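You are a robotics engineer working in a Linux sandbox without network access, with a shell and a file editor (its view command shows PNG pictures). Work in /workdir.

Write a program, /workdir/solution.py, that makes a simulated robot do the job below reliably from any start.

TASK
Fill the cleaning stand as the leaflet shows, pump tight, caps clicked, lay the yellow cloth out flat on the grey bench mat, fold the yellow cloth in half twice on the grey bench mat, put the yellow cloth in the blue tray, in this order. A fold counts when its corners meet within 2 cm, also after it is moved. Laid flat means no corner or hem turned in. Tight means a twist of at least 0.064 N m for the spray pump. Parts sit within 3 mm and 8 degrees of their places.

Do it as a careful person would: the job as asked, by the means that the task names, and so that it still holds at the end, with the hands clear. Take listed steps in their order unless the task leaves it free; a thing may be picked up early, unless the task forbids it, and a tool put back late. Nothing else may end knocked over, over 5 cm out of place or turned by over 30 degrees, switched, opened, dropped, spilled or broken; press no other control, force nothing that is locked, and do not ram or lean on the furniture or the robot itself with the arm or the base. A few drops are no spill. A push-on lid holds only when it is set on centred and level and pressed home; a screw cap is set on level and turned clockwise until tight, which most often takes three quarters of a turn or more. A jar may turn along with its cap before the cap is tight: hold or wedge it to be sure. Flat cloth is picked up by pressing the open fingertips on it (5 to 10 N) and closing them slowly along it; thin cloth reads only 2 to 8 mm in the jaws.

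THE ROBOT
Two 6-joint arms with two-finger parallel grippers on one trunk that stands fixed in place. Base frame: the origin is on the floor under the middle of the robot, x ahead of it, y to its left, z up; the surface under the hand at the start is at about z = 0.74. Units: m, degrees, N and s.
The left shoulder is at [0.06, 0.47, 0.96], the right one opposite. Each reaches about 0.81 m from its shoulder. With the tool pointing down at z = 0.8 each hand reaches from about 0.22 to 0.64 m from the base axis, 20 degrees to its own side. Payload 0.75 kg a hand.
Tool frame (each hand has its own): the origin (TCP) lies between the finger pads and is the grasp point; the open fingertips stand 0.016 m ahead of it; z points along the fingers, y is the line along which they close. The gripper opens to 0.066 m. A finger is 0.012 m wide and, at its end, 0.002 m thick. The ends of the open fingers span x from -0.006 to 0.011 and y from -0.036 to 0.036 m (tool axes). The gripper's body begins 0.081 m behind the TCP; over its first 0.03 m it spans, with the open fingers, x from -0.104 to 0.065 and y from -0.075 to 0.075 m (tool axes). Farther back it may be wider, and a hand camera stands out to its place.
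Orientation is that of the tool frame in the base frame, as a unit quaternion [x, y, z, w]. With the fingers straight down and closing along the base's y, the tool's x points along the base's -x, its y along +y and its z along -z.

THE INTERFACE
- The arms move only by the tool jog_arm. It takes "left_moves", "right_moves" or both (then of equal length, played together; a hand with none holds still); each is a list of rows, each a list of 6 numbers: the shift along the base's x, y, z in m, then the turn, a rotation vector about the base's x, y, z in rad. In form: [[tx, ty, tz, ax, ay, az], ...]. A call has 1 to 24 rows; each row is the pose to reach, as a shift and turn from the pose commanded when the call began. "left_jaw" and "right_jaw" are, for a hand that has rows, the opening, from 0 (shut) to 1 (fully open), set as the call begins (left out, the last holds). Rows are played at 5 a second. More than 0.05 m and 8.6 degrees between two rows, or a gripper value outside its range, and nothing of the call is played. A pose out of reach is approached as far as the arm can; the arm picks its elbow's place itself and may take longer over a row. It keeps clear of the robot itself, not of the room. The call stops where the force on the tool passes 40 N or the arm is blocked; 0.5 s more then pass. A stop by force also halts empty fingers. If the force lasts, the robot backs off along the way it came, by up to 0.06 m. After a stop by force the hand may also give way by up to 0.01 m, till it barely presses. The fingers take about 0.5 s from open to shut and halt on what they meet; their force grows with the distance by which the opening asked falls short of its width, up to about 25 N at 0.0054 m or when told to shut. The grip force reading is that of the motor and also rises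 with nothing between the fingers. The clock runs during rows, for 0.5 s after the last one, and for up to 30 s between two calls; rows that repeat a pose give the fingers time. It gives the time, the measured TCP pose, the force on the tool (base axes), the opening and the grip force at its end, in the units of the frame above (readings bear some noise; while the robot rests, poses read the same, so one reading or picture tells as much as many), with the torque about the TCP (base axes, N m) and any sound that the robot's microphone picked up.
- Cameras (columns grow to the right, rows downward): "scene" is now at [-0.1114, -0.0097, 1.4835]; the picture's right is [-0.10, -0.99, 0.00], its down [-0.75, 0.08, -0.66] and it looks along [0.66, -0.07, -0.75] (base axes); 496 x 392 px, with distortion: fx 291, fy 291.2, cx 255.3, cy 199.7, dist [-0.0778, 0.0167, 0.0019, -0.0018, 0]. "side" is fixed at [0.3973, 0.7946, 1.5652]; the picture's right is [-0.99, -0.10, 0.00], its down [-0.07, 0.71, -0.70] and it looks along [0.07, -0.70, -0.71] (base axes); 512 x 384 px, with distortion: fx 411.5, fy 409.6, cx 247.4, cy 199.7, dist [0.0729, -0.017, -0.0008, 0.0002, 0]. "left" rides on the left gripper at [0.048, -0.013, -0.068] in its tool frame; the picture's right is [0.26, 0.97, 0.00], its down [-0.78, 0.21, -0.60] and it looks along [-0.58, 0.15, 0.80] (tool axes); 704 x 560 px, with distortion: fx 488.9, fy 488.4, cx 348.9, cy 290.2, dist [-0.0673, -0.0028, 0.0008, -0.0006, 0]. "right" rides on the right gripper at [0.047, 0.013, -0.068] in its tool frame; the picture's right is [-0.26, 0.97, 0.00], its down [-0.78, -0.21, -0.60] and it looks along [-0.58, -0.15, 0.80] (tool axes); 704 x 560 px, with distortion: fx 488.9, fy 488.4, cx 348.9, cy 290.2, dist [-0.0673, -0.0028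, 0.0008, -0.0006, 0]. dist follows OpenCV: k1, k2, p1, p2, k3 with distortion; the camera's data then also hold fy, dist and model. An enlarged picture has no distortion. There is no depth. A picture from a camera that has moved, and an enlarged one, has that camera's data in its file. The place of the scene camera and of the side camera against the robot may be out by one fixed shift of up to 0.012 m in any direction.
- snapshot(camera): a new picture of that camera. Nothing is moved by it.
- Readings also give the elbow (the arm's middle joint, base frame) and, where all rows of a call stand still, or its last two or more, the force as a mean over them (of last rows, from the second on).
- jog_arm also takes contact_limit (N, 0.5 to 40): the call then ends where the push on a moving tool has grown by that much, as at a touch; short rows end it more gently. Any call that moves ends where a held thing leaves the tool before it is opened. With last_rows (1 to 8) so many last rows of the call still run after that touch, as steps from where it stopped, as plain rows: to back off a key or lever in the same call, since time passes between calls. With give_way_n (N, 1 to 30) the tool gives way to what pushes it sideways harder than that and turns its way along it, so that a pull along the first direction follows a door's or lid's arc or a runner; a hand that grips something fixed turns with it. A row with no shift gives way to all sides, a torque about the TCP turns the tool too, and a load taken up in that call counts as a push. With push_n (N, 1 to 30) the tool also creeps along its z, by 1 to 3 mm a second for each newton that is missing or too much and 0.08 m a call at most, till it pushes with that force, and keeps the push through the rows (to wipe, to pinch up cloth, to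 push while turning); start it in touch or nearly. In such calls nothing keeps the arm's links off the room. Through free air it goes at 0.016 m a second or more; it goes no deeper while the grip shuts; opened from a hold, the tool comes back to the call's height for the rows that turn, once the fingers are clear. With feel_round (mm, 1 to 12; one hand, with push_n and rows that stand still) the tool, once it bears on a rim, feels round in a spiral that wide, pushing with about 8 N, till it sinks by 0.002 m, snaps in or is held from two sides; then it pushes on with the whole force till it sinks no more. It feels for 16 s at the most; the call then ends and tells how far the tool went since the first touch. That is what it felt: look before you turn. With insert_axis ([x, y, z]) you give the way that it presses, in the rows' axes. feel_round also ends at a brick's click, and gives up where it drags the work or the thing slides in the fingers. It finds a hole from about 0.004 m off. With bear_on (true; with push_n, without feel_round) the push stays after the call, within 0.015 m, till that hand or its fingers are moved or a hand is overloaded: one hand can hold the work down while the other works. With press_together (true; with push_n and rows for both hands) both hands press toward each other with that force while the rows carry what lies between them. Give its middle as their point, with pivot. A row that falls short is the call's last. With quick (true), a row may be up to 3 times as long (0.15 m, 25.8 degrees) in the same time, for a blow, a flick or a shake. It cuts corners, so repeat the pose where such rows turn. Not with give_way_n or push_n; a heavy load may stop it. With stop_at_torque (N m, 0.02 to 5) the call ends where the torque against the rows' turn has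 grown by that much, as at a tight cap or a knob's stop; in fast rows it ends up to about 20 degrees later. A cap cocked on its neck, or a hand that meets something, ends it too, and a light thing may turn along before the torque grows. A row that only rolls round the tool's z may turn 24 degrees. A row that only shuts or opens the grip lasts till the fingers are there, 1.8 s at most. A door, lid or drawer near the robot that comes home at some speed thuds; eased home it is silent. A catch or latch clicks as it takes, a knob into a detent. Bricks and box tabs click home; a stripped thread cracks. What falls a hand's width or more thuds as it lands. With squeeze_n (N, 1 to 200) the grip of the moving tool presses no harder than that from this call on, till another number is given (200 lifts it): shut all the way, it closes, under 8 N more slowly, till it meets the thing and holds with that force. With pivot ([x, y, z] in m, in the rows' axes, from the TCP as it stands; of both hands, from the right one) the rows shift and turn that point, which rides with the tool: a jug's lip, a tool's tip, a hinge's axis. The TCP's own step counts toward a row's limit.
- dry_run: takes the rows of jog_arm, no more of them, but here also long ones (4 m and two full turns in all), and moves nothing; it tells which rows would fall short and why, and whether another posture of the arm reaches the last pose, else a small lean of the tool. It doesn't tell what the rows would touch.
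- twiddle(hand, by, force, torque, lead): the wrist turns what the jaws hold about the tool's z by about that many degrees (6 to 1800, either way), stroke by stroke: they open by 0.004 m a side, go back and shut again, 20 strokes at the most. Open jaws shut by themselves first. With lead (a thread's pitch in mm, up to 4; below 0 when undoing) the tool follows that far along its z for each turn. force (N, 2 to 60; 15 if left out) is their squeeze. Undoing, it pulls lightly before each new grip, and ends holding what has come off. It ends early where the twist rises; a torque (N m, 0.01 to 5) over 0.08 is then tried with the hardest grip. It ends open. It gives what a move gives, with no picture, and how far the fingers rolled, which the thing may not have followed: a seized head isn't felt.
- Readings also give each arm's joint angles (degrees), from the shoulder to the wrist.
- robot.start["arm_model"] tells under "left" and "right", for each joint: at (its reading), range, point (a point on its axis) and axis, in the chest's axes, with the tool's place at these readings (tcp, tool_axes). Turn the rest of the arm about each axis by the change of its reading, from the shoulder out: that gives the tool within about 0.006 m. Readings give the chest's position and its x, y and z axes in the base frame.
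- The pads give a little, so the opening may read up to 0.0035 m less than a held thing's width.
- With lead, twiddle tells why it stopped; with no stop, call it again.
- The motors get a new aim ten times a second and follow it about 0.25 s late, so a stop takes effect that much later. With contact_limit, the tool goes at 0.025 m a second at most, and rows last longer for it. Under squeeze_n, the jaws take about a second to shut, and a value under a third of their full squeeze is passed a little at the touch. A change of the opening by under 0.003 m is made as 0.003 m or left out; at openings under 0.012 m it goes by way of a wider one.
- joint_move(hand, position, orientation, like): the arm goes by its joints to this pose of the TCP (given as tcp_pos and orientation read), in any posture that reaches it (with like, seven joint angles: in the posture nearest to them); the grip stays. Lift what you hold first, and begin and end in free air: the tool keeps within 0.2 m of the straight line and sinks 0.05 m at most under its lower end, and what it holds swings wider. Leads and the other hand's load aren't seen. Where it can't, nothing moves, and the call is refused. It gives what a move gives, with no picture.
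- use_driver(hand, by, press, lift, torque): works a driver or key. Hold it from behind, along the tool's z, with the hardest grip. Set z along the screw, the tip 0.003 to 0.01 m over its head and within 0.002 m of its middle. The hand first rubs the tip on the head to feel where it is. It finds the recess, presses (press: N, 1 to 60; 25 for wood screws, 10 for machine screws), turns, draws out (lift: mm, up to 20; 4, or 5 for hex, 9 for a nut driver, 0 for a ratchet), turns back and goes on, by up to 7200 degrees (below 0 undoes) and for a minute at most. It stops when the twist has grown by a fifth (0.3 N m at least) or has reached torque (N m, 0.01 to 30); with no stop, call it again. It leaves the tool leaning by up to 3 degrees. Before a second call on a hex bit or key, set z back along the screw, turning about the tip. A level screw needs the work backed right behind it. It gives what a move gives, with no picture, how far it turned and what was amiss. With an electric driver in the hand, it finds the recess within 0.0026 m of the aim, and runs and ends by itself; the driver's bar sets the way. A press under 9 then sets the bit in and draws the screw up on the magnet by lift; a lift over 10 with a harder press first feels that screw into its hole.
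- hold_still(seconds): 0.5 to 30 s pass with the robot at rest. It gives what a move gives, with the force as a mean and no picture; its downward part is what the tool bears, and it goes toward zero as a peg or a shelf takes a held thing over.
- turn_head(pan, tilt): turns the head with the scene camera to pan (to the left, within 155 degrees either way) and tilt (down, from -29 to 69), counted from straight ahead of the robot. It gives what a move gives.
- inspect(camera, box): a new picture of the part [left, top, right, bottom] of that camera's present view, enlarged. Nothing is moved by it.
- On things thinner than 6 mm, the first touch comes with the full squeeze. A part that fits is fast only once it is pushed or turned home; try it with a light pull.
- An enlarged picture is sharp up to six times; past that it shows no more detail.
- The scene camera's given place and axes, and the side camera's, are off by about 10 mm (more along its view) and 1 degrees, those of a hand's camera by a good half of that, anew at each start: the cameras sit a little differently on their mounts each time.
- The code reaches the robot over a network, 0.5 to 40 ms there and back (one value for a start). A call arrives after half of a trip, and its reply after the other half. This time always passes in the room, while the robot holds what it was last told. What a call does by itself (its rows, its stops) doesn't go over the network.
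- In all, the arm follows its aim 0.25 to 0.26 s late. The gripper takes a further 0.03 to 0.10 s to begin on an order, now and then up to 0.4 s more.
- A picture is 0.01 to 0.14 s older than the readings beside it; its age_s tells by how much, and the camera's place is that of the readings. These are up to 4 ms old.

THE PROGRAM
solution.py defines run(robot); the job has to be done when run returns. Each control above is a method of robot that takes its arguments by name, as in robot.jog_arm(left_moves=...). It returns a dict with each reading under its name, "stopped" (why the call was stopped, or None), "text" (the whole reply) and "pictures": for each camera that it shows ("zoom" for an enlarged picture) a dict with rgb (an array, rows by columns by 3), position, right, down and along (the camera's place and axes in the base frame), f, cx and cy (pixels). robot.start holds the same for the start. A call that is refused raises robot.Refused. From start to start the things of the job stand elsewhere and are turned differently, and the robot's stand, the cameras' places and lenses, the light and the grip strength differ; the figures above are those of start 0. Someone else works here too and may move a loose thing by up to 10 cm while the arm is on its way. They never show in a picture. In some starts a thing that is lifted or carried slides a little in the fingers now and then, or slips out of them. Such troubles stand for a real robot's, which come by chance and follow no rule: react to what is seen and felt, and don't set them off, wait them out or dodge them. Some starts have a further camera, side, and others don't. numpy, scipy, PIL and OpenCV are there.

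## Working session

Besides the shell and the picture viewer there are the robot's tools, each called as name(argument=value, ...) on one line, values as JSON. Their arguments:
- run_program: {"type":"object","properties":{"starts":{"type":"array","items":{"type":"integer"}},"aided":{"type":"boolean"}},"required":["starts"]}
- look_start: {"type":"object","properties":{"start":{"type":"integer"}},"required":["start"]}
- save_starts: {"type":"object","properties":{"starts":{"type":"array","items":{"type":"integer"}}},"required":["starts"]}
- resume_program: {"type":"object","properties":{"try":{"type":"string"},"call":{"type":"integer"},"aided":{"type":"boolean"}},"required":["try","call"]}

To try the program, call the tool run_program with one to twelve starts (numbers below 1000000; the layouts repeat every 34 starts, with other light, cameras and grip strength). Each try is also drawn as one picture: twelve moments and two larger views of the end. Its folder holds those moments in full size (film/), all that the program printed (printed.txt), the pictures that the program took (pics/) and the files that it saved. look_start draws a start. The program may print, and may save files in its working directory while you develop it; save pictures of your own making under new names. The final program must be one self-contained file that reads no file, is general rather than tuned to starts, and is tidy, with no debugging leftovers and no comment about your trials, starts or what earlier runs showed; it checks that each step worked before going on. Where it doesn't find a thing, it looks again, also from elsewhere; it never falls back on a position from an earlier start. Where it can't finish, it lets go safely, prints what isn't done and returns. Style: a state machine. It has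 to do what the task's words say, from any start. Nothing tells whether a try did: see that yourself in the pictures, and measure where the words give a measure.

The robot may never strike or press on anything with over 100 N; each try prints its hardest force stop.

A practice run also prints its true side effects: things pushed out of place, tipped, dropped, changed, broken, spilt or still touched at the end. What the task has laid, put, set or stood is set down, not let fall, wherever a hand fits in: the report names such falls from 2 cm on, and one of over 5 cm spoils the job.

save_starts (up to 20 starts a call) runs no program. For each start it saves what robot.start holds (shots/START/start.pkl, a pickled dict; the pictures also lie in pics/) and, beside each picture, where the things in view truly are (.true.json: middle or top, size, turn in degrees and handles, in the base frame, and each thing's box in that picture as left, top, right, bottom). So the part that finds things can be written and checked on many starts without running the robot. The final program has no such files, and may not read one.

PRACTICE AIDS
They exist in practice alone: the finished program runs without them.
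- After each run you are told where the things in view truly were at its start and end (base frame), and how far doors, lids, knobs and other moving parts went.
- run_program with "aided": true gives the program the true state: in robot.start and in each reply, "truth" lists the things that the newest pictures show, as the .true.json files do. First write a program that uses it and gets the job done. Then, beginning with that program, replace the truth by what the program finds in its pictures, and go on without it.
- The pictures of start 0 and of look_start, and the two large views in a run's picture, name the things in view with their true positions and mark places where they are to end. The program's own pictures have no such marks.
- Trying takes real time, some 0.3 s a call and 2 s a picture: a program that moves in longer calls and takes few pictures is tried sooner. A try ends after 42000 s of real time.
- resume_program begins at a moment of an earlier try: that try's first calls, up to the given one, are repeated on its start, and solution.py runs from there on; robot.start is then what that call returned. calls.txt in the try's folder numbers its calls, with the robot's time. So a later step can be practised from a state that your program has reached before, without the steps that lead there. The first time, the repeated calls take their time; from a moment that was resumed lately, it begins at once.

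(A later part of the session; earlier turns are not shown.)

```bash
cd /workdir/dev; cat > t_bite.py <<'EOF'
from dv import *
import sys,re,glob
for d in sorted(glob.glob('/workdir/runs/%s_*'%sys.argv[1])):
    R=Run(d.split('/')[-1]); lines=open(d+'/notes.txt').read().split('\n')
    num=lambda l:int(l[1:].split()[0])
    for i,l in enumerate(lines):
        if 'TRUE folded' in l:
            n=num(l); f=max(j for j in range(i) if 'FOLD' in lines[j]); hands=[h for h in HANDS if "'%s'"%h in lines[f]]
            j=min(j for j in range(i,len(lines)) if 'TRUE judge' in lines[j]); m3=num(lines[j])
            pr=max(num(x) for x in lines[f:i] if ' press ' in x); pi=[num(x) for x in lines[f:i] if ' pinched ' in x][0]; tk=[num(x) for x in lines[f:i] if 'TRUE taken' in x][0]
            C=lambda n:np.array(R.T[n]['yellow cloth']['own_corners'])
            C0,C2,C3=C(num(lines[f])),C(n),C(m3)
            moved=np.argsort(-length((C2-C0)[:,:2]))[:2]; base=[k for k in range(4) if k not in moved]
            way=unit((C0[base].mean(0)-C0[moved].mean(0))*[1,1,0]); lat=np.cross(UP,way)
            for h in hands:
                T=R.tool(pr,h); tip=(T*TIP).p; rel=(R.tool(n,h)*TIP).p
                ms=[moved[np.argmin(length(C0[moved]-tip))]] if len(hands)==2 else moved
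                bite=(tip-C0[ms].mean(0))@way+R.w[pr][h]/2; flap=(C3[ms].mean(0)-rel)@way
                print(d[-7:],len(hands),h[0],'w %.1f'%(R.w[n][h]*1e3),'bite %.0f flap %.0f diff %.0f'%(bite*1e3,flap*1e3,(flap-bite)*1e3),'| skew %.0f'%(np.arcsin(T.R[:,1]@lat)/DEG),'tilt %.0f'%(angle_between(T.R[:,2],-UP)/DEG),'cornerz',((C0[ms,2]-TABLE)*1e3).round(),'in tool taken',(R.tool(tk,h).local(C(tk)[ms[0]])*1e3).round(),'rel',(R.tool(n,h).local(C2[ms[0]])*1e3).round(),'zrel %.0f'%((rel[2]-TABLE)*1e3))
EOF
python3 t_bite.py 013; grep -h "found" ../runs/013_*/notes.txt | cut -c1-260
```

```text
_start1 2 l w 4.5 bite 43 flap 27 diff -16 | skew -0 tilt 3 cornerz [7.] in tool taken [14. -6. -5.] rel [14. -6. -4.] zrel 19
_start1 2 r w 2.7 bite 43 flap 24 diff -19 | skew 0 tilt 3 cornerz [12.] in tool taken [ 12.   7. -16.] rel [ 12.   7. -16.] zrel 19
_start1 1 l w 10.6 bite 36 flap 30 diff -6 | skew -0 tilt 7 cornerz [4. 3.] in tool taken [-56.  26.  20.] rel [-64. -11. -13.] zrel 27
start10 2 l w 3.7 bite 42 flap 23 diff -19 | skew 0 tilt 3 cornerz [11.] in tool taken [18. -4. 12.] rel [16. -4. 11.] zrel 12
start10 2 r w 4.0 bite 42 flap 31 diff -11 | skew -0 tilt 3 cornerz [9.] in tool taken [18.  2. 19.] rel [19.  2. 18.] zrel 12
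start10 1 r w 6.7 bite 41 flap 16 diff -24 | skew 0 tilt 7 cornerz [11.  4.] in tool taken [-52. -35.  17.] rel [-55. -15. -14.] zrel 19
start15 2 l w 3.3 bite 36 flap 32 diff -5 | skew 0 tilt 3 cornerz [8.] in tool taken [16. -0.  1.] rel [16.  0.  0.] zrel 12
start15 2 r w 4.0 bite 39 flap 43 diff 4 | skew -1 tilt 3 cornerz [11.] in tool taken [ 4.  8. 26.] rel [ 5. 11. 20.] zrel 14
start15 1 r w 10.6 bite 31 flap 1 diff -30 | skew 1 tilt 7 cornerz [12.  3.] in tool taken [-69. -28.  24.] rel [-71.  17.  -1.] zrel 18
start16 2 l w 4.1 bite 43 flap 28 diff -16 | skew -0 tilt 3 cornerz [4.] in tool taken [21. -5. -3.] rel [22. -5. -3.] zrel 21
start16 2 r w 4.1 bite 42 flap 34 diff -8 | skew -0 tilt 3 cornerz [12.] in tool taken [ 4. 10. 28.] rel [ 4. 15. 23.] zrel 17
start16 1 r w 10.4 bite 35 flap 31 diff -4 | skew 1 tilt 7 cornerz [19.  3.] in tool taken [-59. -10.  -5.] rel [-58.   4. -11.] zrel 24
start38 2 l w 4.8 bite 31 flap 65 diff 34 | skew 45 tilt 25 cornerz [-11.] in tool taken [10. -6. 39.] rel [21. -7. 19.] zrel 13
start38 2 r w 4.4 bite 32 flap 43 diff 12 | skew 45 tilt 16 cornerz [-1.] in tool taken [ 2.  0. 18.] rel [ 2. -1. 18.] zrel 13
start38 1 r w 10.1 bite 33 flap 9 diff -24 | skew -1 tilt 7 cornerz [12.  3.] in tool taken [-67. -16.  -3.] rel [-65.  18.  -8.] zrel 18
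_start8 2 l w 4.3 bite 38 flap 30 diff -8 | skew 30 tilt 8 cornerz [3.] in tool taken [ 18. -12.  31.] rel [ 19. -13.  12.] zrel 11
_start8 2 r w 4.1 bite 41 flap 17 diff -25 | skew 0 tilt 3 cornerz [3.] in tool taken [19.  5. 15.] rel [20.  5. 16.] zrel 11
_start8 1 r w 9.5 bite 38 flap 21 diff -17 | skew 0 tilt 7 cornerz [15.  3.] in tool taken [-57. -23.   5.] rel [-61.  -3. -11.] zrel 22
[25 23s]   found [('blower', [7.8, 2.8, -0.5]), (' brush', [6.9, 2.9, -0.7]), ('en cap', [6.5, 1.1, -0.6]), ('ue cap', [7.0, 2.5, -1.0]), ('bottle', [6.1, 0.9, -0.3]), ('y pump', [7.7, 2.2, -0.2]), ('b tube', [7.0, 2.1, -1.4])] missing set()
[25 24s]   found [('blower', [3.3, 1.8, -1.3]), (' brush', [1.6, 0.3, -0.4]), ('en cap', [1.6, 1.7, -0.2]), ('ue cap', [2.9, 2.6, -0.7]), ('bottle', [3.2, 2.3, -0.8]), ('y pump', [1.4, 1.8, 0.5]), ('b tube', [3.2, 0.9, -2.2])] missing set()
[25 24s]   found [('blower', [-1.1, -1.1, -1.0]), (' brush', [-0.4, -1.6, -0.7]), ('en cap', [-0.5, -1.3, -0.4]), ('ue cap', [-0.5, -1.5, -0.9]), ('bottle', [-0.5, -1.4, -0.3]), ('y pump', [-1.3, -1.8, 0.6]), ('b tube', [-1.4, -1.8, -2.3])] missing set()
[226 345s]   < REFUSED joint_move it found no way there; nothing moved
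[226 345s] Trouble in recover: joint_move was refused: it found no way there; nothing moved.
[227 347s]   < REFUSED joint_move it found no way there; nothing moved
[227 347s] Trouble in recover: joint_move was refused: it found no way there; nothing moved.
[228 349s]   < REFUSED joint_move it found no way there; nothing moved
[228 349s] Trouble in recover: joint_move was refused: it found no way there; nothing moved.
[229 349s]   < REFUSED joint_move it found no way there; nothing moved
[229 349s] Trouble in recover: joint_move was refused: it found no way there; nothing moved.
[230 350s]   < REFUSED joint_move it found no way there; nothing moved
[230 350s] Trouble in recover: joint_move was refused: it found no way there; nothing moved.
[25 24s]   found [('blower', [5.4, -0.7, 3.0]), (' brush', [3.8, -0.4, 2.0]), ('en cap', [4.0, -0.0, 2.6]), ('ue cap', [4.3, -0.7, 2.5]), ('bottle', [3.6, -0.4, 2.8]), ('y pump', [4.4, -0.4, 3.5]), ('b tube', [4.1, -0.5, 1.3])] missing set()
[25 23s]   found [('blower', [-3.8, -0.0, -0.1]), (' brush', [-3.1, 1.0, -0.5]), ('en cap', [-3.1, 0.6, -0.3]), ('ue cap', [-3.2, 0.8, -0.3]), ('bottle', [-3.7, 0.0, -0.5]), ('y pump', [-3.0, 0.2, -0.1]), ('b tube', [-3.0, 0.2, -1.7])] missing set()
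[25 23s]   found [('blower', [-4.5, 0.7, -0.2]), (' brush', [-4.3, -0.4, -0.3]), ('en cap', [-4.3, 0.3, -0.7]), ('ue cap', [-4.1, -0.2, -0.3]), ('bottle', [-4.2, 0.5, 0.2]), ('y pump', [-4.4, 0.1, 0.7]), ('b tube', [-3.8, 0.0, -1.1])] missing set()
[25 24s]   found [('blower', [-2.7, -0.2, -1.3]), (' brush', [-3.1, -0.5, -1.2]), ('en cap', [-3.2, -0.3, -0.7]), ('ue cap', [-2.9, -0.2, -1.3]), ('bottle', [-3.1, 1.1, -0.6]), ('y pump', [-3.5, 0.3, -0.8]), ('b tube', [-3.0, -0.5, -2.3])] missing set()
[259 395s]   < REFUSED joint_move it found no way there; nothing moved
[259 395s] Trouble in judge_cloth: joint_move was refused: it found no way there; nothing moved.
[260 395s]   < REFUSED joint_move it found no way there; nothing moved
[260 395s] Trouble in recover: joint_move was refused: it found no way there; nothing moved.
[261 396s]   < REFUSED joint_move it found no way there; nothing moved
[261 396s] Trouble in recover: joint_move was refused: it found no way there; nothing moved.
[262 397s]   < REFUSED joint_move it found no way there; nothing moved
[262 397s] Trouble in recover: joint_move was refused: it found no way there; nothing moved.
[263 398s]   < REFUSED joint_move it found no way there; nothing moved
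[263 398s] Trouble in recover: joint_move was refused: it found no way there; nothing moved.
[264 398s]   < REFUSED joint_move it found no way there; nothing moved
[264 398s] Trouble in recover: joint_move was refused: it found no way there; nothing moved.
[265 399s]   < REFUSED joint_move it found no way there; nothing moved
[265 399s] Trouble in recover: joint_move was refused: it found no way there; nothing moved.
[266 400s]   < REFUSED joint_move it found no way there; nothing moved
[266 400s] Trouble in recover: joint_move was refused: it found no way there; nothing moved.
[267 400s]   < REFUSED joint_move it found no way there; nothing moved
[267 400s] Trouble in recover: joint_move was refused: it found no way there; nothing moved.
[268 401s]   < REFUSED joint_move it found no way there; nothing moved
[268 401s] Trouble in recover: joint_move was refused: it found no way there; nothing moved.
[269 402s]   < REFUSED joint_move it found no way there; nothing moved
[269 402s] Trouble in recover: joint_move was refused: it found no way there; nothing moved.
[270 403s]   < REFUSED joint_move it found no way there; nothing moved
[270 403s] Trouble in recover: joint_move was refused: it found no way there; nothing moved.
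[271 403s]   < REFUSED joint_move it found no way there; nothing moved
[271 403s] Trouble in recover: joint_move was refused: it found no way there; nothing moved.
[272 404s]   < REFUSED joint_move it found no way there; nothing moved
[272 404s] Trouble in recover: joint_move was refused: it found no way there; nothing moved.
[273 405s]   < REFUSED joint_move it found no way there; nothing moved
[273 405s] Trouble in recover: joint_move was refused: it found no way there; nothing moved.
[274 406s]   < REFUSED joint_move it found no way there; nothing moved
[274 406s] Trouble in recover: joint_move was refused: it found no way there; nothing moved.
[275 406s]   < REFUSED joint_move it found no way there; nothing moved
[275 406s] Trouble in recover: joint_move was refused: it found no way there; nothing moved.
[276 407s]   < REFUSED joint_move it found no way there; nothing moved
[276 407s] Trouble in recover: joint_move was refused: it found no way there; nothing moved.
[277 408s]   < REFUSED joint_move it found no way there; nothing moved
[277 408s] Trouble in recover: joint_move was refused: it found no way there; nothing moved.
[278 408s]   < REFUSED joint_move it found no way there; nothing moved
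[278 408s] Trouble in recover: joint_move was refused: it found no way there; nothing moved.
[279 409s]   < REFUSED joint_move it found no way there; nothing moved
[279 409s] Trouble in recover: joint_move was refused: it found no way there; nothing moved.
[280 410s]   < REFUSED joint_move it found no way there; nothing moved
[280 410s] Trouble in recover: joint_move was refused: it found no way there; nothing moved.
[281 410s]   < REFUSED joint_move it found no way there; nothing moved
[281 410s] Trouble in recover: joint_move was refused: it found no way there; nothing moved.
[282 411s]   < REFUSED joint_move it found no way there; nothing moved
[282 411s] Trouble in recover: joint_move was refused: it found no way there; nothing moved.
[283 412s]   < REFUSED joint_move it found no way there; nothing moved
[283 412s] Trouble in recover: joint_move was refused: it found no way there; nothing moved.
[284 413s]   < REFUSED joint_move it found no way there; nothing moved
[284 413s] Trouble in recover: joint_move was refused: it found no way there; nothing moved.
[285 413s]   < REFUSED joint_move it found no way there; nothing moved
[285 413s] Trouble in recover: joint_move was refused: it found no way there; nothing moved.
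[286 414s]   < REFUSED joint_move it found no way there; nothing moved
[286 414s] Trouble in recover: joint_move was refused: it found no way there; nothing moved.
[287 415s]   < REFUSED joint_move it found no way there; nothing moved
[287 415s] Trouble in recover: joint_move was refused: it found no way there; nothing moved.
[288 416s]   < REFUSED joint_move it found no way there; nothing moved
[288 416s] Trouble in recover: joint_move was refused: it found no way there; nothing moved.
[289 416s]   < REFUSED joint_move it found no way there; nothing moved
[289 416s] Trouble in recover: joint_move was refused: it found no way there; nothing moved.
[290 417s]   < REFUSED joint_move it found no way there; nothing moved
[290 417s] Trouble in recover: joint_move was refused: it found no way there; nothing moved.
[291 418s]   < REFUSED joint_move it found no way there; nothing moved
[291 418s] Trouble in recover: joint_move was refused: it found no way there; nothing moved.
[292 418s]   < REFUSED joint_move it found no way there; nothing moved
[292 418s] The hands are not clear: joint_move was refused: it found no way there; nothing moved.
[25 24s]   found [('blower', [1.4, 0.5, 0.6]), (' brush', [-0.1, 1.0, -0.0]), ('en cap', [0.3, 1.2, 0.4]), ('ue cap', [1.1, 0.5, 0.1]), ('bottle', [1.8, 2.2, 0.9]), ('y pump', [0.9, 2.2, 1.2]), ('b tube', [2.2, 3.6, -0.3])] missing set()
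```

```bash
cd /workdir/dev; cat > t_sp.py <<'EOF'
import sys,re,glob
for d in sorted(glob.glob('/workdir/runs/%s_*'%sys.argv[1])):
    out=[]
    for l in open(d+'/notes.txt'):
        n=l[1:].split()[0] if l[0]=='[' else ''
        if 'ACTION' in l: out.append(('H' if l.count('array')>1 else 'D')+n)
        elif 'TRUE judge' in l: out.append(l.split('open')[1].split()[0][:4])
        elif 'lay from' in l: out.append('@'+l.split()[-1][:4])
        elif 'Trouble' in l and 'recover' not in l and not out[-1:]==['!'+l.split(':')[1][:22]]: out.append('!'+l.split(':')[1][:22])
        elif 'FOLD' in l: out.append('F')
    print(d.split('_')[-1],' '.join(out)[:700])
EOF
python3 t_sp.py 013; python3 - <<'EOF'
import sys; sys.path.insert(0,'/workdir/dev')
from tab import *
import numpy as np
r=[]
for s in range(34):
    T=truth(s); r.append((s,*np.round(np.array(T['blue tray']['centre'][:2])*1e3).astype(int),*np.round(np.array(T['yellow cloth']['centre'][:2])*1e3).astype(int)))
print(sorted([tuple(int(v) for v in x) for x in r],key=lambda x:x[2]))
EOF
```

```text
start1 0.33 H205 @0.35 0.52 H233 @0.35 1.0 F 0.51 F 0.27 0.29
start10 ! the pump has slipped  0.24 D285 0.47 H302 @0.30 0.78 H327 @0.29 0.76 H351 @0.29 0.79 H376 @0.27 1.0 F 0.49 F 0.27 0.27
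start15 0.24 H199 @0.35 ! the right hand finds  0.38 H235 @0.35 1.0 F 0.49 F 0.28 0.28
start16 ! the fingers did not g ! the move was stopped ! the spray pump is not 0.37 H238 @0.29 0.88 H267 @0.33 0.98 F 0.51 F 0.26 0.26
start25 ! the fingers did not g 0.25 H260 @0.32 0.53 H292 @0.24 0.87 H318 @0.23 ! jog_arm was refused 0.28 H348 @0.29 ! jog_arm was refused 0.37 D379 0.31 H396 @0.23 0.41 H424 @0.30 0.48 H452 @0.27 0.44 H477 @0.29 0.43 H502 @0.28 0.45 H529 @0.26 0.56 H558 @0.27 0.55 H586 @0.27 0.55 H614 @0.27 0.54 H642 @0.27 0.54 H670 @0.27 0.54 H698 @0.27 0.54 H726 @0.27 0.55 H755 @0.27 0.53 H783 @0.27 0.53 D812 0.32 D832 0.25 H852 ! there is no room to l 0.27 D879 0.36
start38 ! the pump has slipped  0.37 H209 @0.36 0.95 H237 @0.36 0.99 F ! the hands would come  0.99 F ! the hands would come  0.98 F 0.54 F 0.29 0.29
start71 ! the pump has slipped  0.32 H220 ! jog_arm was refused ! joint_move was refuse
start8 ! the pump has slipped  ! the fingers did not g ! the pump has slipped  ! the green cap is not  0.35 D278 0.65 H295 @0.31 1.0 F 0.51 F 0.27 0.26Traceback (most recent call last):
  File "<stdin>", line 6, in <module>
KeyError: 'blue tray'
```

```bash
cd /workdir/dev; cat tab.py | head -20; python3 - <<'EOF'
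import sys; sys.path.insert(0,'/workdir/dev')
from tab import *
print(list(truth(0).keys()))
EOF
cat t_cplan.py
```

```text
import json,glob,pickle
def truth(s):
    T={}
    for f in sorted(glob.glob(f'/workdir/shots/{s}/pics/*.true.json')):
        for t in json.load(open(f))['things']:
            T.setdefault(t['name'],t)
    return T
if __name__=='__main__':
  names=set()
  for s in range(36):
    T=truth(s); names|=set(T)
    def c(n):
        if n not in T: return '    --      '
        p=T[n].get('centre',T[n].get('top')); return '%.2f,%5.2f'%(p[0],p[1])
    print(s,' | '.join(c(n) for n in ['spray bottle','swab tube','dust blower','dust brush','spray pump','blue cap','green cap','yellow cloth','blue tray','grey bench mat']),T['blue tray']['yaw'],T['blue tray']['foot_top_z'][0],T['drilled block']['yaw'],T['spray pump']['yaw'] if 'spray pump' in T else None,T['yellow cloth']['lies_open'])
  print(names)
['spray bottle', 'swab tube', 'dust blower', 'dust brush', 'spray pump', 'blue cap', 'green cap', 'yellow cloth', 'grey bench mat', 'care tray', 'drilled block', 'blue tray']
"""cloth planning on all layouts from true corners"""
from t_plan import *
np.set_printoptions(precision=2,suppress=True,linewidth=200)
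sol.note=lambda *a:None
class C:
    def __init__(s,p,e1,e2): s.place=at_height(p,0.743); s.edges=np.array([unit(at_height(e1,0)),unit(at_height(e2,0))]); s.inward=unit(s.edges.sum(0)); s.quality=1
def tilt(P): return '%d'%round(angle_between(P.R[:,2],-UP)/DEG)
for s in (map(int,sys.argv[1:]) if len(sys.argv)>1 else range(34)):
    b,tr=layout(s); T=truth(s); t0=time.time()
    for n in MOUNTS: b.things[n].pose=seat_of(n,b.things[MOUNTS[n][0]])
    F=Folder(b); pl=F.work_place(); out='%2d t %.2f %.2f pl %.3f %+.3f '%(s,*tr[:2],pl[0],pl[1]-tr[1])
    c=np.array(T['yellow cloth']['own_corners']); a=unit(at_height(c[2]-c[3],0)); n=np.cross(UP,a)
    c3,c2=C(c[3],a,n),C(c[2],n,-a)
    try: p,w=F.plan_hang(pl,c3,c2); out+='| hang '+' '.join('%d/%s'%(x.cost,tilt(x.tool)) for x in p.values())
    except Trouble as e: out+='| nohang '+str(e)[4:16]
    try: p,w=F.plan_drag(pl,c3); out+='| drag '+' '.join('%s%d'%(h[0],x.cost) for h,x in p.items())+'>'+tilt(list(w[-1].values())[0])
    except Trouble as e: out+='| nodrag '+str(e)
    X,Y=AHEAD,LEFT; q=np.array([pl+Y*0.15,pl-Y*0.15,pl-Y*0.15+X*0.3,pl+Y*0.15+X*0.3])
    try:
        p,w=F.plan_hang(pl,C(q[0],-Y,X),C(q[1],X,Y)); out+='| again '+' '.join('%d'%x.cost for x in p.values())
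        for ahead in np.arange(0.37,0.2,-0.01):
            try: w=[F.level_with(p,pl,0.135,0,*sp) for sp in ((ahead,0.32),(ahead-0.02,0.265),(ahead/2+0.04,0.165),(0.1,0.06),(0.02,0.012))]; break
            except Trouble: pass
        out+=' lay %.2f '%ahead+','.join(tilt(x['left']) for x in w)
    except Trouble as e: out+='| noagain '+str(e)
    p=F.plan_fold(q,{'left':0.05,'right':0.95},1); out+='| f1 '+' '.join('%.0f/%s'%(x.cost,x.tool and tilt(x.tool)) for x in p.values())
    q=np.array([pl+Y*0.15+X*0.03,pl-Y*0.15+X*0.03,pl-Y*0.15+X*0.18,pl+Y*0.15+X*0.18])
    out+='| f2 '+' '.join('%.0f'%F.plan_fold(np.roll(q,-f,0),{h:0.5},2)[h].cost for f in (1,3) for h in HANDS)
    print(out,'%.1fs'%(time.time()-t0),flush=True)
```

```bash
cd /workdir/dev; python3 - <<'EOF'
import sys; sys.path.insert(0,'/workdir/dev')
from tab import *
import numpy as np
r=[]
for s in range(34):
    T=truth(s); c=np.array(T['yellow cloth']['own_corners'])
    r.append((s,*np.round(np.array(T['blue tray']['centre'][:2])*1e3).astype(int),*np.round(c[[3,2],:2].ravel()*1e3).astype(int)))
for x in sorted(r,key=lambda x:x[2]): print('%2d tray %d %d  c3 %d %d c2 %d %d'%tuple(x),end=' | ')
print(); print(truth(0)['grey bench mat'], truth(0)['blue tray'])
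EOF
sed -n 1,16p t_plan.py
```

```text
"""plan the whole stand phase on all layouts, from the true places"""
from dv import *
from tab import truth
import time,sys
np.set_printoptions(precision=0,suppress=True,linewidth=200)
def layout(s):
    T=truth(s); b=Bench(None)
    tr=np.array(T['blue tray']['centre']) if 'blue tray' in T else np.array(T['grey bench mat']['top'])-[0.15,0.31,0]; tr[2]=TABLE
    b.things['stand']=Thing(FIXTURES['stand'][0],Pose(tr+[0.097,0.577,0],rot_z(-np.pi/2))); b.things['tray']=Thing(FIXTURES['tray'][0],Pose(tr,np.eye(3)))
    L=T.get('leaflet',dict(centre=tr+[0.28,0.5,0],yaw=-90)); yaw=(L['yaw']+90)*DEG; R=rot_z(yaw)@rot_y(-70*DEG)
    b.things['leaflet']=Thing(LEAFLET,Pose(at_height(L['centre'],0.8725)-0.048*heading(yaw),R))
    B=T['drilled block']; b.things['block']=Thing(FIXTURES['block'][0],Pose(at_height(B['centre'],TABLE),rot_z(B['yaw']*DEG)))
    b.things['post']=Thing(POST,Pose(at_height(2*np.array(B['centre'])-T['dust brush']['centre'],TABLE),np.eye(3)))
    for n,P in PARTS.items():
        t=T[n]
        if n=='spray pump':Traceback (most recent call last):
  File "<stdin>", line 7, in <module>
KeyError: 'blue tray'
```

```bash
cd /workdir; python3 dev/mont.py out/m.png 4 450 runs/013_start1/img/0205.png runs/013_start1/img/0233.png runs/013_start15/img/0199.png runs/013_start15/img/0235.png runs/013_start10/img/0285.png runs/013_start10/img/0302.png runs/013_start10/img/0327.png runs/013_start25/img/0292.png runs/013_start8/img/0278.png runs/013_start8/img/0295.png runs/013_start16/img/0238.png runs/013_start16/img/0267.png
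```

```text
(no output)
```

View /workdir/out/m.png

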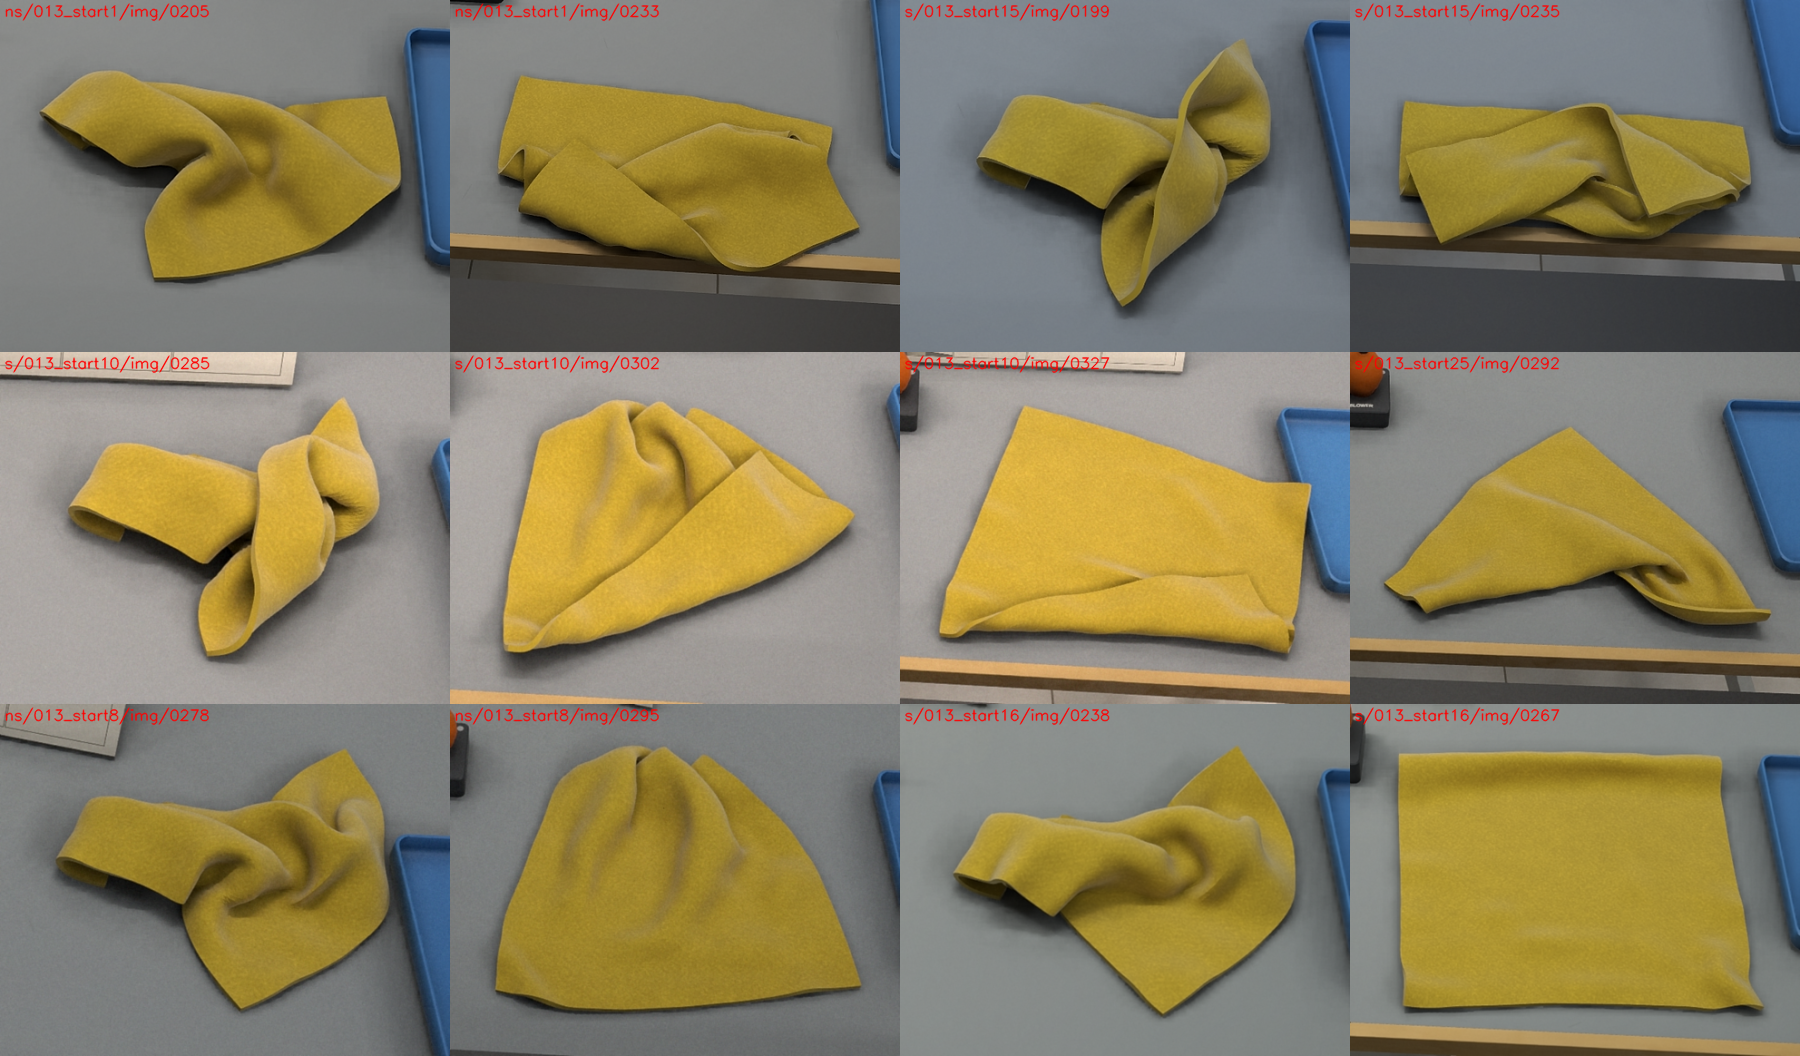

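```bash
cd /workdir; cat runs/013_*/notes.txt runs/012_*/notes.txt | grep "out of reach, app" | sed 's/.*jog_arm//' | cut -c1-260 | sed 's/[0-9.]\+ s\b//' | awk 'NR%2==1' | head -14; echo; cat runs/013_*/notes.txt | grep "  < " | sed 's/.*  < //' | sed 's/[-0-9.]\+/N/g' | cut -c1-110 | sort | uniq -c | sort -rn | head -14
```

```text
    197 jog_arm  | stops so far: N, the hardest at N N
     39 REFUSED joint_move it found no way there; nothing moved
     30 jog_arm stopped in row N (left hand): the torque grew by the amount asked; the commanded pose is now the measu
     15 joint_move  | stops so far: N, the hardest at N N
     14 jog_arm  | heard: snap
     13 jog_arm stopped in row N (left hand): the held thing left the tool; the commanded pose is now the measured one
     12 jog_arm stopped in row N (right hand): the held thing left the tool; the commanded pose is now the measured on
     10 REFUSED jog_arm row N steps farther than a row can; nothing moved
      5 jog_arm stopped in row N (left hand): the force on the tool passed its limit at N N (the readings are from aft
      3 joint_move stopped (right hand): the force on the tool passed its limit at N N (the readings are from after th
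      3 joint_move stopped (left hand): the force on the tool passed its limit at N N (the readings are from after the
      3 jog_arm stopped in row N (right hand): the force on the tool passed its limit at N N (the readings are from af
      1 jog_arm  | heard: thud, thud / stops so far: N, the hardest at N N
      1 jog_arm  | heard: snap / stops so far: N, the hardest at N N
```

```bash
cd /workdir; grep -E "braced|twisted|TRUE twist|screwed|  width|  at " runs/013_start1/notes.txt | sed -n 7,34p | cut -c1-170; sed -n 1,128p parts/p55_things.py | grep -v "^$" | cut -c1-200 | sed -n 1,118p
```

```text
[68 99s]   at [0.9  1.08 0.53]
[69 100s]   width 21.1 22.4
[70 101s]   braced 0 [-1.09 -1.64 -1.25] [0.4 6.9 3.9] 0.0211
[72 112s]   twisted 41 0 [-1.43 -3.42 -3.66] [6.6 3.8 3.4] 0.0211
[73 112s]   TRUE twist Tz 0.08 lag 0.76 pump -42.0 bottle -160.0 rel 118.0 z 0.807 0.787 tilt 4 4
[78 124s]   at [0.7  1.67 1.56]
[79 126s]   width 21.0 22.4
[80 127s]   braced 0 [-1.58 -1.12 -3.33] [-0.6  8.3  5.9] 0.021
[82 141s]   twisted 41 0 [-1.62 -2.75 -3.08] [14.1  4.2 10.3] 0.0211
[83 141s]   TRUE twist Tz 0.14 lag 0.95 pump -8.0 bottle 38.0 rel -46.0 z 0.806 0.787 tilt 3 3
[88 144s]   screwed False 4.343635980352145
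[93 158s]   at [0.18 0.12 1.74]
[94 160s]   width 21.0 22.4
[95 160s]   braced 0 [-1.07 -0.81 -2.93] [7.9 7.5 6.5] 0.021
[97 174s]   twisted 38 1 [-1.09 -3.23 -2.26] [11.3 -2.8  1.7] 0.021
[98 174s]   TRUE twist Tz -0.09 lag 0.00 pump 42.0 bottle -38.0 rel 80.0 z 0.804 0.787 tilt 3 3
[99 176s]   braced 38 [-1.43 -3.11 -2.  ] [17.7  4.7  2.3] 0.021
[100 176s]   twisted 39 2 [-1.29 -2.59 -2.  ] [ 4.8 -0.9  1. ] 0.021
[101 176s]   TRUE twist Tz -0.04 lag 0.00 pump 37.0 bottle -43.0 rel 80.0 z 0.804 0.787 tilt 3 3
[107 180s]   screwed True 6.034487139293332
[111 189s]   at [-1.28  0.81 -0.01]
[112 190s]   width 21.0 22.0
[133 210s]   at [-0.83  0.63  0.19]
[134 212s]   width 13.0 13.4
[151 229s]   at [-0.75  0.82  0.02]
[152 231s]   width 22.9 24.4
[165 245s]   at [0.38 2.23 1.65]
[166 246s]   width 24.8 25.2
# ---------------------------------------------------------------- the things of the job
class Rest:
    """A way in which a thing may rest on the table, with the spots of colour that it then shows.
    A spot is (x, y, z, radius, colour) in mm, before the thing is turned to one of its yaws; the
    radius brings the spot round to the side that faces the camera. Blanks are spots just beside
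    the thing, which lack its first colour.
    """
    def __init__(self, pose, spots, blanks, yaws=(0,)):
        self.pose, self.spots, self.yaws = pose, spots, np.array(yaws) * DEG
        self.blanks = [(x, y, *spots[0][2:]) for x, y in blanks]
def around(reach):
    return [(reach, 0), (-reach, 0), (0, reach), (0, -reach)]
def standing(shape, bands, foot=0):
    spots = [(0, 0, foot + z, radius, colour) for radius, z, colour in bands]
    return Rest(Pose(UP * foot * MM, np.eye(3)), spots, around(shape.radius / MM + 12))
def in_block(shape, bands):
    return standing(shape, bands, HOLE_FLOOR / MM)
def upside_down(shape, bands):
    return Rest(Pose(UP * shape.height, rot_y(np.pi)), standing(shape, bands).spots, around(shape.radius / MM + 12))
def lying(shape, bands, pitch=0):
    R = rot_y((90 + pitch) * DEG)
    lowest = (shape.profile[:, 1] * R[2, 2] - shape.profile[:, 0] * np.cos(pitch * DEG)).min()
    pose = Pose([-bands[0][1] * MM, 0, -lowest], R)
    spots = [(*(pose.world(UP * z * MM) / MM), 0, colour) for _, z, colour in bands]
    return Rest(pose, spots, around(shape.radius / MM + 12)[2:], range(0, 360, 10))
def head_down(shape, bands):
    return lying(shape, bands, 4)
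class Part:
    """A loose part: its shape, its bands of colour as (radius, height, colour), and its rests, the likeliest first.
    Each grip is (height on the part, distance ahead of the TCP) in mm; only the first serves for mounting it.
    """
    def __init__(self, shape, bands, rests, grips, squeeze):
        self.shape, self.bands, self.squeeze = shape, bands, squeeze
        self.rests = [rest(shape, bands) for rest in rests]
        self.grips = np.array(grips) * MM
        self.skin = shape.skin()
class Grip:
    """A hold on a part, with the fingers leaning off its axis; held is the part's pose in the tool's axes."""
    def __init__(self, name, lean, height, ahead, aside=0.003):
        self.name, self.part, self.height = name, PARTS[name], height
        self.width = 2 * self.part.shape.radius_at(height)
        R = rot_y(np.pi + lean)
        self.held = Pose([aside, 0, ahead] - R[:, 2] * height, R)
    def opening(self, gap):
        return min(self.width + gap, JAW_SPAN)
HOLE_FLOOR = 4 * MM
PARTS = {
    "dust blower": Part(
        Turned([(14.3, 0), (14.8, 1), (14.8, 21.4), (20, 32.4), (22.8, 43.6), (21.8, 55.4), (15.6, 67.4),
                (6.4, 76.5), (5.4, 78.4), (4.7, 86.1), (2.4, 92.2), (1.6, 118)], [(5.4, 78.4)]),
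        [(22, 48, "orange"), (14.8, 12, "orange"), (12, 70, "orange"), (4, 86, "dark")],
        (standing, lying), grips=[(46, 7)], squeeze=10),
    "dust brush": Part(
        Turned([(6.7, 0), (6.7, 84.4), (8.3, 99.4), (8, 106.2), (4.2, 110)], [(6.7, 70), (6.7, 84.4)]),
        [(6.7, 40, "red"), (6.7, 60, "red"), (8, 98, "dark")],
        (in_block, lying), grips=[(60, 6)], squeeze=18),
    "green cap": Part(
        Turned([(12.6, 0), (12.6, 15), (11.8, 16)], [(11.8, 16)], 1.5),
        [(0, 15, "green"), (12.6, 7, "green")],
        (standing, lying, upside_down), grips=[(9.5, 11)], squeeze=20),
    "blue cap": Part(
        Turned([(11, 0), (11, 19.1), (9.5, 21.5)], [(9.5, 21.5)], 1.5),
        [(0, 20, "blue"), (11, 9, "blue")],
        (standing, lying, upside_down), grips=[(12.5, 10)], squeeze=20),
    "spray bottle": Part(
        Turned([(15.8, 0), (16.8, 1), (16.8, 61.2), (16.6, 63.6), (14.4, 68.4), (8.5, 71.8), (8.5, 81.6)],
               [(16.8, 25.4), (16.8, 59.2), (6.2, 81.6)]),
        [(16.8, 34, "navy"), (16.8, 52, "navy"), (13, 69, "white")],
        (standing, lying), grips=[(48, 5)], squeeze=15),
    "spray pump": Part(
        Turned([(1.3, 0), (1.3, 45), (3.6, 48.5), (3.6, 58.5), (11.2, 58.5), (11.2, 70.5), (9, 72), (9, 76),
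                (6.6, 76.5), (6.6, 88.5)], spacing=1.5),
        [(11.2, 66, "black"), (11.2, 61, "black"), (6.6, 83, "white")],
        (head_down,), grips=[(64.5, 10), (84, 12.5)], squeeze=20),
    "swab tube": Part(
        Turned([(11.7, 0), (12.2, 0.7), (12.2, 66.8), (10.8, 67.8), (10.8, 75)], [(12.2, 29.2), (12.2, 59)]),
        [(0, 75, "white"), (12.2, 14, "dim")],
        (standing, lying), grips=[(52, 6)], squeeze=15),
}
# Where each part goes, in the leaflet's order: on what, how high on it, and the height of the rim that it passes.
MOUNTS = {"spray bottle": ("stand", 4, 26.5), "spray pump": ("spray bottle", 20, 81.6),
          "blue cap": ("spray pump", 71, 88.5), "dust brush": ("stand", 4, 26.5), "swab tube": ("stand", 4, 26.5),
          "green cap": ("swab tube", 66.5, 75), "dust blower": ("stand", 4, 26.5)}
HOLES = {"spray bottle": (-62.3, 4.4, 17.5), "dust brush": (-14, 4.4, 7.2),
         "swab tube": (22, 4.4, 12.4), "dust blower": (68.2, 4.4, 15.3)}
UNTURNED = Pose(np.zeros(3), np.eye(3))
FIXTURES = {
    "stand": (Slab((200, 67, 26.5), 5, list(HOLES.values())),
              Rest(UNTURNED, [(x, y, 26, 0, "dark") for x in range(-90, 91, 36) for y in (-20, 0, 25)],
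                   [(x, y) for x in (-80, 0, 80) for y in (-70, 45)] + [(x, y) for x in (-114, 114) for y in (-15, 15)],
                   range(-126, -53, 3))),
    "block": (Slab((110, 48, 24), 4),
              Rest(UNTURNED, [(x, y, 22, 0, "wood") for x in (-46, 0, 46) for y in (-16, 16)],
                   [(x, y) for x in (-40, 40) for y in (-50, 50)] + [(-70, 0), (70, 0)], range(-180, 0, 5))),
    "tray": (Tray((210, 210, 22), 14, spacing=6),
             Rest(UNTURNED, [(x, y, 14, 0, "blue") for x in (-88, 0, 88) for y in (-88, 0, 88)],
                  around(124), range(-45, 45, 5))),
}
POST, POST_PLACE = Turned([(11, 0), (11, 64)]), np.array([30, 0, 0]) * MM
LEAFLET, LEAFLET_LEAN = Slab((282, 420, 4), 0, spacing=12), 20 * DEG
```

```bash
cd /workdir/dev; python3 - <<'EOF'
from harness import read_log
import glob,re
k=0
for d in sorted(glob.glob('/workdir/runs/01[23]_*')):
    for name,e in read_log(d):
        t=e.get('text','')
        if 'out of reach' in t and name!='start':
            k+=1
            l=[x for x in t.split('\n') if 'out of reach' in x][0]
            if k%3==1 and k<40: print(d[-11:],e['n'],len(e['args'].get('left_moves',e['args'].get('right_moves',[]))),l[50:230])
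print(k)
for name,e in read_log('/workdir/runs/013_start1'):
    if e.get('stopped') and 'held thing' in e['stopped']: print(e['text'][:900]); print({k:v for k,v in e['args'].items()}); break
EOF
```

```text
/013_start1 219 2 rm can: row 1 (row 1: the arm is stretched; short by 0.01 m and 1.0 degrees)
/013_start1 227 11 arm can: row 10 (row 10: the arm is stretched; short by 0.012 m and 0.0 degrees)
013_start15 216 9 rm can: row 1 (row 1: the arm is stretched; short by 0.01 m and 2.0 degrees)
013_start15 223 10 rm can: row 2 (row 2: the arm is stretched; short by 0.016 m and 1.0 degrees)
013_start15 228 11 arm can: row 4 (row 4: joint 5 at its end (1 is at the shoulder); short by 0.011 m and 0.0 degrees)
013_start15 231 11 arm can: row 1 (row 1: joint 5 at its end (1 is at the shoulder); short by 0.027 m and 1.0 degrees)
013_start25 333 2 rm can: row 1 (row 1: the arm is stretched; short by 0.034 m and 2.0 degrees)
013_start25 365 3 rm can: row 1 (row 1: the arm is stretched; short by 0.006 m and 1.0 degrees)
013_start25 370 18 rm can: row 1 (row 1: the arm is stretched; short by 0.044 m and 4.0 degrees)
013_start25 415 24 rm can: row 1 (row 1: the arm is stretched; short by 0.034 m and 4.0 degrees)
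013_start71 235 12 rm can: row 1 (row 1: the arm would meet the other arm; short by 0.008 m and 0.0 degrees)
013_start71 255 19 arm can: row 6 (row 6: the arm is stretched; short by 0.01 m and 2.0 degrees)
013_start71 261 8 rm can: row 1 (row 1: the arm would meet the other arm; short by 0.026 m and 0.0 degrees)
68
t: 301.0
left_tcp_pos: [0.3449, 0.0058, 0.7614]
left_orientation: [0.605, 0.796, -0.008, -0.008]
left_contact_force: [3.8, -7.0, 3.2]
left_mean force: [-3.05, 6.26, 10.58]
left_wrist_torque: [0.22, 0.07, -0.04]
left_grip_width: 0.0125
left_grasp_force: 1.0
left_joint angles: [58.0, 53.3, 0.0, 62.5, 1.3, 64.7, -17.1]
left_elbow: [0.2061, 0.2361, 1.092]
right_tcp_pos: [0.4741, -0.1466, 0.76]
right_orientation: [0.759, -0.649, -0.037, 0.027]
right_contact_force: [-3.4, -2.4, 2.7]
right_mean force: [-1.7, -0.7, 16.05]
right_wrist_torque: [-0.05, -0.13, 0.03]
right_grip_width: 0.0139
right_grasp_force: 0.0
right_joint angles: [36.7, 52.0, 0.0, 65.6, 3.7, 66.4, -63.9]
right_elbow: [0.2792, -0.3072, 1.0979]
left joints allow a turn about the tool's z of: [150.0, -190.0]
right joints allow a turn about the tool's z of: [240.0, -110.0]
chest position: [-0.0002, 0.0002, 0.96]
chest axes: [[1.0, 0.
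{'left_moves': [[0.0, 0.0, 0.0, 0.0, 0.0, 0.0]], 'left_jaw': 0.20454545454545453, 'right_moves': [[0.0, 0.0, 0.0, 0.0, 0.0, 0.0]], 'right_jaw': 0.20454545454545453}
```

```bash
cd /workdir; for s in 1 10 15 16 38 8 25; do grep -E "stretch [0-9]|TRUE hang" runs/013_start$s/notes.txt | awk '/stretch/{printf "%d/%d ",$4,$5} /TRUE hang/{n=index($0,"d01"); print substr($0,n+19)}' | head -4; done; grep -h SHAPE runs/013_*/notes.txt | awk '{for(i=1;i<=NF;i++) if($i=="area" && $(i+1)>0.85) print}' | cut -c1-150
```

```text
205/195 [272 240 220 269 364 340]
276/272 [293 271 295 270 404 395]
275/273 [250 138 266 238 283 345]
[267 134 289 277 281 386]
273/271 [256 144 281 246 282 368]
255/248 269/253 [271 279 280 288 395 393]
203/192 [246 241 239 289 361 355]
272/264 [296 268 295 259 395 397]
254/250 268/255 [281 244 288 257 380 376]
280/269 [276 243 298 266 388 378]
229/229 243/243 257/248 [286 235 276 265 388 363]
270/260 [272 263 296 270 389 388]
265/258 279/263 [276 266 291 261 390 382]
208/208 222/222 236/237 250/247 264/265 278/277 [226 262 279 170 307 142]
267/261 281/266 [293 262 295 252 389 391]
245/231 [259 237 277 227 348 360]
236/231 250/242 264/241 [184 235 114 289 289 306]
[258 369s]   SHAPE [295.64 294.45 297.6  298.22] [420.55 418.  ] fill 1.018 area 0.994 [np.float64(0.8), np.float64(0.9), np.float64(1.0), np.float64(
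[402 583s]   SHAPE [290.51 297.57 292.54 290.12] [416.69 411.09] fill 1.020 area 0.970 [np.float64(0.7), np.float64(0.7), np.float64(1.0), np.float64(
[260 400s]   SHAPE [295.5  290.83 294.58 297.91] [416.5  417.03] fill 1.012 area 0.977 [np.float64(0.8), np.float64(0.8), np.float64(0.9), np.float64(
[267 434s]   SHAPE [283.73 277.3  305.48 276.58] [405.95 402.43] fill 1.012 area 0.916 [np.float64(1.0), np.float64(0.8), np.float64(1.0), np.float64(
[294 477s]   SHAPE [284.29 296.09 298.99 296.47] [423.26 407.93] fill 1.011 area 0.970 [np.float64(1.0), np.float64(1.0), np.float64(0.7), np.float64(
[318 450s]   SHAPE [293.66 254.07 302.74 273.66] [395.94 400.12] fill 0.998 area 0.871 [np.float64(1.0), np.float64(0.7), np.float64(1.0), np.float64(
[237 344s]   SHAPE [291.08 266.22 294.58 296.37] [396.86 414.5 ] fill 1.015 area 0.927 [np.float64(1.0), np.float64(0.8), np.float64(0.8), np.float64(
[262 388s]   SHAPE [286.97 288.73 295.96 298.56] [419.48 407.8 ] fill 1.022 area 0.971 [np.float64(0.8), np.float64(1.0), np.float64(0.8), np.float64(
[285 419s]   SHAPE [285.38 294.24 293.26 296.03] [413.59 412.96] fill 1.010 area 0.958 [np.float64(0.7), np.float64(0.9), np.float64(0.9), np.float64(
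[308 451s]   SHAPE [283.55 293.71 293.17 290.35] [409.66 411.09] fill 1.016 area 0.950 [np.float64(0.7), np.float64(0.9), np.float64(0.8), np.float64(
[321 463s]   SHAPE [291.49 294.42 295.14 294.51] [413.   418.21] fill 1.022 area 0.980 [np.float64(0.9), np.float64(1.0), np.float64(0.8), np.float64(
```

```bash
cd /workdir/dev; cat > t_cor.py <<'EOF'
from dv import *
import sys,re,glob
sol.LAYER=0.004
def cross(o,c,a=8,b=28):
    P=o.points; out=[]
    for s in (1,-1):
        Q=P.take(c.index+s*np.arange(a,b),0,mode='wrap')[:,:2]; m=Q.mean(0); d=np.linalg.svd(Q-m)[2][0]; out.append((m,d))
    t=np.linalg.solve(np.c_[out[0][1],-out[1][1]],out[1][0]-out[0][0]); return out[0][0]+t[0]*out[0][1]
E={}
for d in sorted(glob.glob('/workdir/runs/%s_*'%sys.argv[1])):
    R=Run(d.split('/')[-1]); txt=open(d+'/notes.txt').read(); lines=txt.split('\n')
    bias=np.mean([eval(x) for x in re.findall(r"', (\[[^\]]*\])",[l for l in lines if ' found [' in l][0])],0)[:2]
    num=lambda l:int(l[1:].split()[0])
    for i,l in enumerate(lines):
        if 'FOLD' in l and 'left' in l and 'right' in l:
            n0=num(l); ends=[num(x) for x in lines[i:] if 'far side' in x]
            if not ends or ends[0]-n0>25: continue
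            for n in [k for k in R.shots() if n0<=k<=ends[0]]:
                v=masked(R,n)
                try: o=Outline(v)
                except Trouble: continue
                C=np.array(R.T[n]['yellow cloth']['own_corners'])
                for c in o.corners:
                    k=np.argmin(length(C-c.place))
                    if c.quality>0.2 and length(C[k]-c.place)<0.02:
                        tag=('scene' if v.camera=='scene' else 'hand')+('-flat' if n<n0+6 else '-lift')
                        E.setdefault(tag,[]).append(np.r_[(c.place[:2]-C[k,:2])*1e3-bias,(cross(o,c)-C[k,:2])*1e3-bias,o.shown.take(c.index+np.arange(-28,29),mode='wrap').all()])
                        if tag[0]=='h': print(d[-7:],n,v.camera,tag,E[tag][-1].round(),round((C[k,2]-TABLE)*1e3))
for t,e in E.items(): e=np.array(e); print(t,len(e),'rms',np.sqrt((e**2).mean(0)).round(1),'mean',e.mean(0).round(1))
EOF
python3 t_cor.py 013
```

```text
_start1 260 left hand-flat [ 1. -2.  1.  2.  1.] 7
_start1 260 left hand-flat [  1. -16.   1.  -5.   1.] 12
_start1 261 right hand-flat [ 2. -0.  2. -1.  0.] 7
_start1 261 right hand-flat [-1.  1. -0. -4.  1.] 12
_start1 272 left hand-lift [ 0. -0.  2.  1.  1.] 3
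_start1 273 right hand-lift [ 1. -2.  2. -2.  1.] 4
start10 404 left hand-flat [ 1. -4.  1.  0.  1.] 11
start10 405 right hand-flat [ 2. -2.  1. -4.  1.] 9
start10 416 left hand-lift [ 1. -1.  1.  1.  1.] 4
start10 417 right hand-lift [ 1.  1.  1. -2.  1.] 11
start15 262 left hand-flat [ 1. -2.  1.  2.  1.] 8
start15 263 right hand-flat [-0.  4. -1. -1.  1.] 11
start15 274 left hand-lift [ 2. -2.  1.  1.  1.] 10
start15 275 right hand-lift [-1.  2.  0.  2.  1.] 3
start16 296 left hand-flat [ 1. -0. -1.  4.  1.] 4
start16 297 right hand-flat [ 0.  4. -0.  3.  1.] 4
start16 297 right hand-flat [-1.  5. -1.  1.  1.] 12
start16 309 left hand-lift [ 4. -1.  4.  2.  1.] 11
start16 310 right hand-lift [-0.  2.  2.  3.  1.] 3
start38 310 left hand-flat [-1. -3.  2. -0.  1.] -11
start38 311 right hand-flat [1. 2. 1. 1. 1.] -1
_start8 323 left hand-flat [ 1. -3.  1. -5.  1.] 3
_start8 324 right hand-flat [ 4. -0.  2. -1.  1.] 3
_start8 337 right hand-lift [3. 2. 6. 1. 1.] 3
scene-flat 24 rms [3.6 1.9 4.3 1.8 1. ] mean [ 2.7 -0.4  3.3  0.2  1. ]
hand-flat 15 rms [1.5 4.9 1.2 2.8 1. ] mean [ 0.8 -1.1  0.7 -0.5  0.9]
hand-lift 9 rms [2.  1.4 2.6 1.6 1. ] mean [1.2 0.1 2.1 0.7 1. ]
scene-lift 6 rms [ 5.1  2.3 10.  12.   0.8] mean [3.6 2.  6.9 7.7 0.7]
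```

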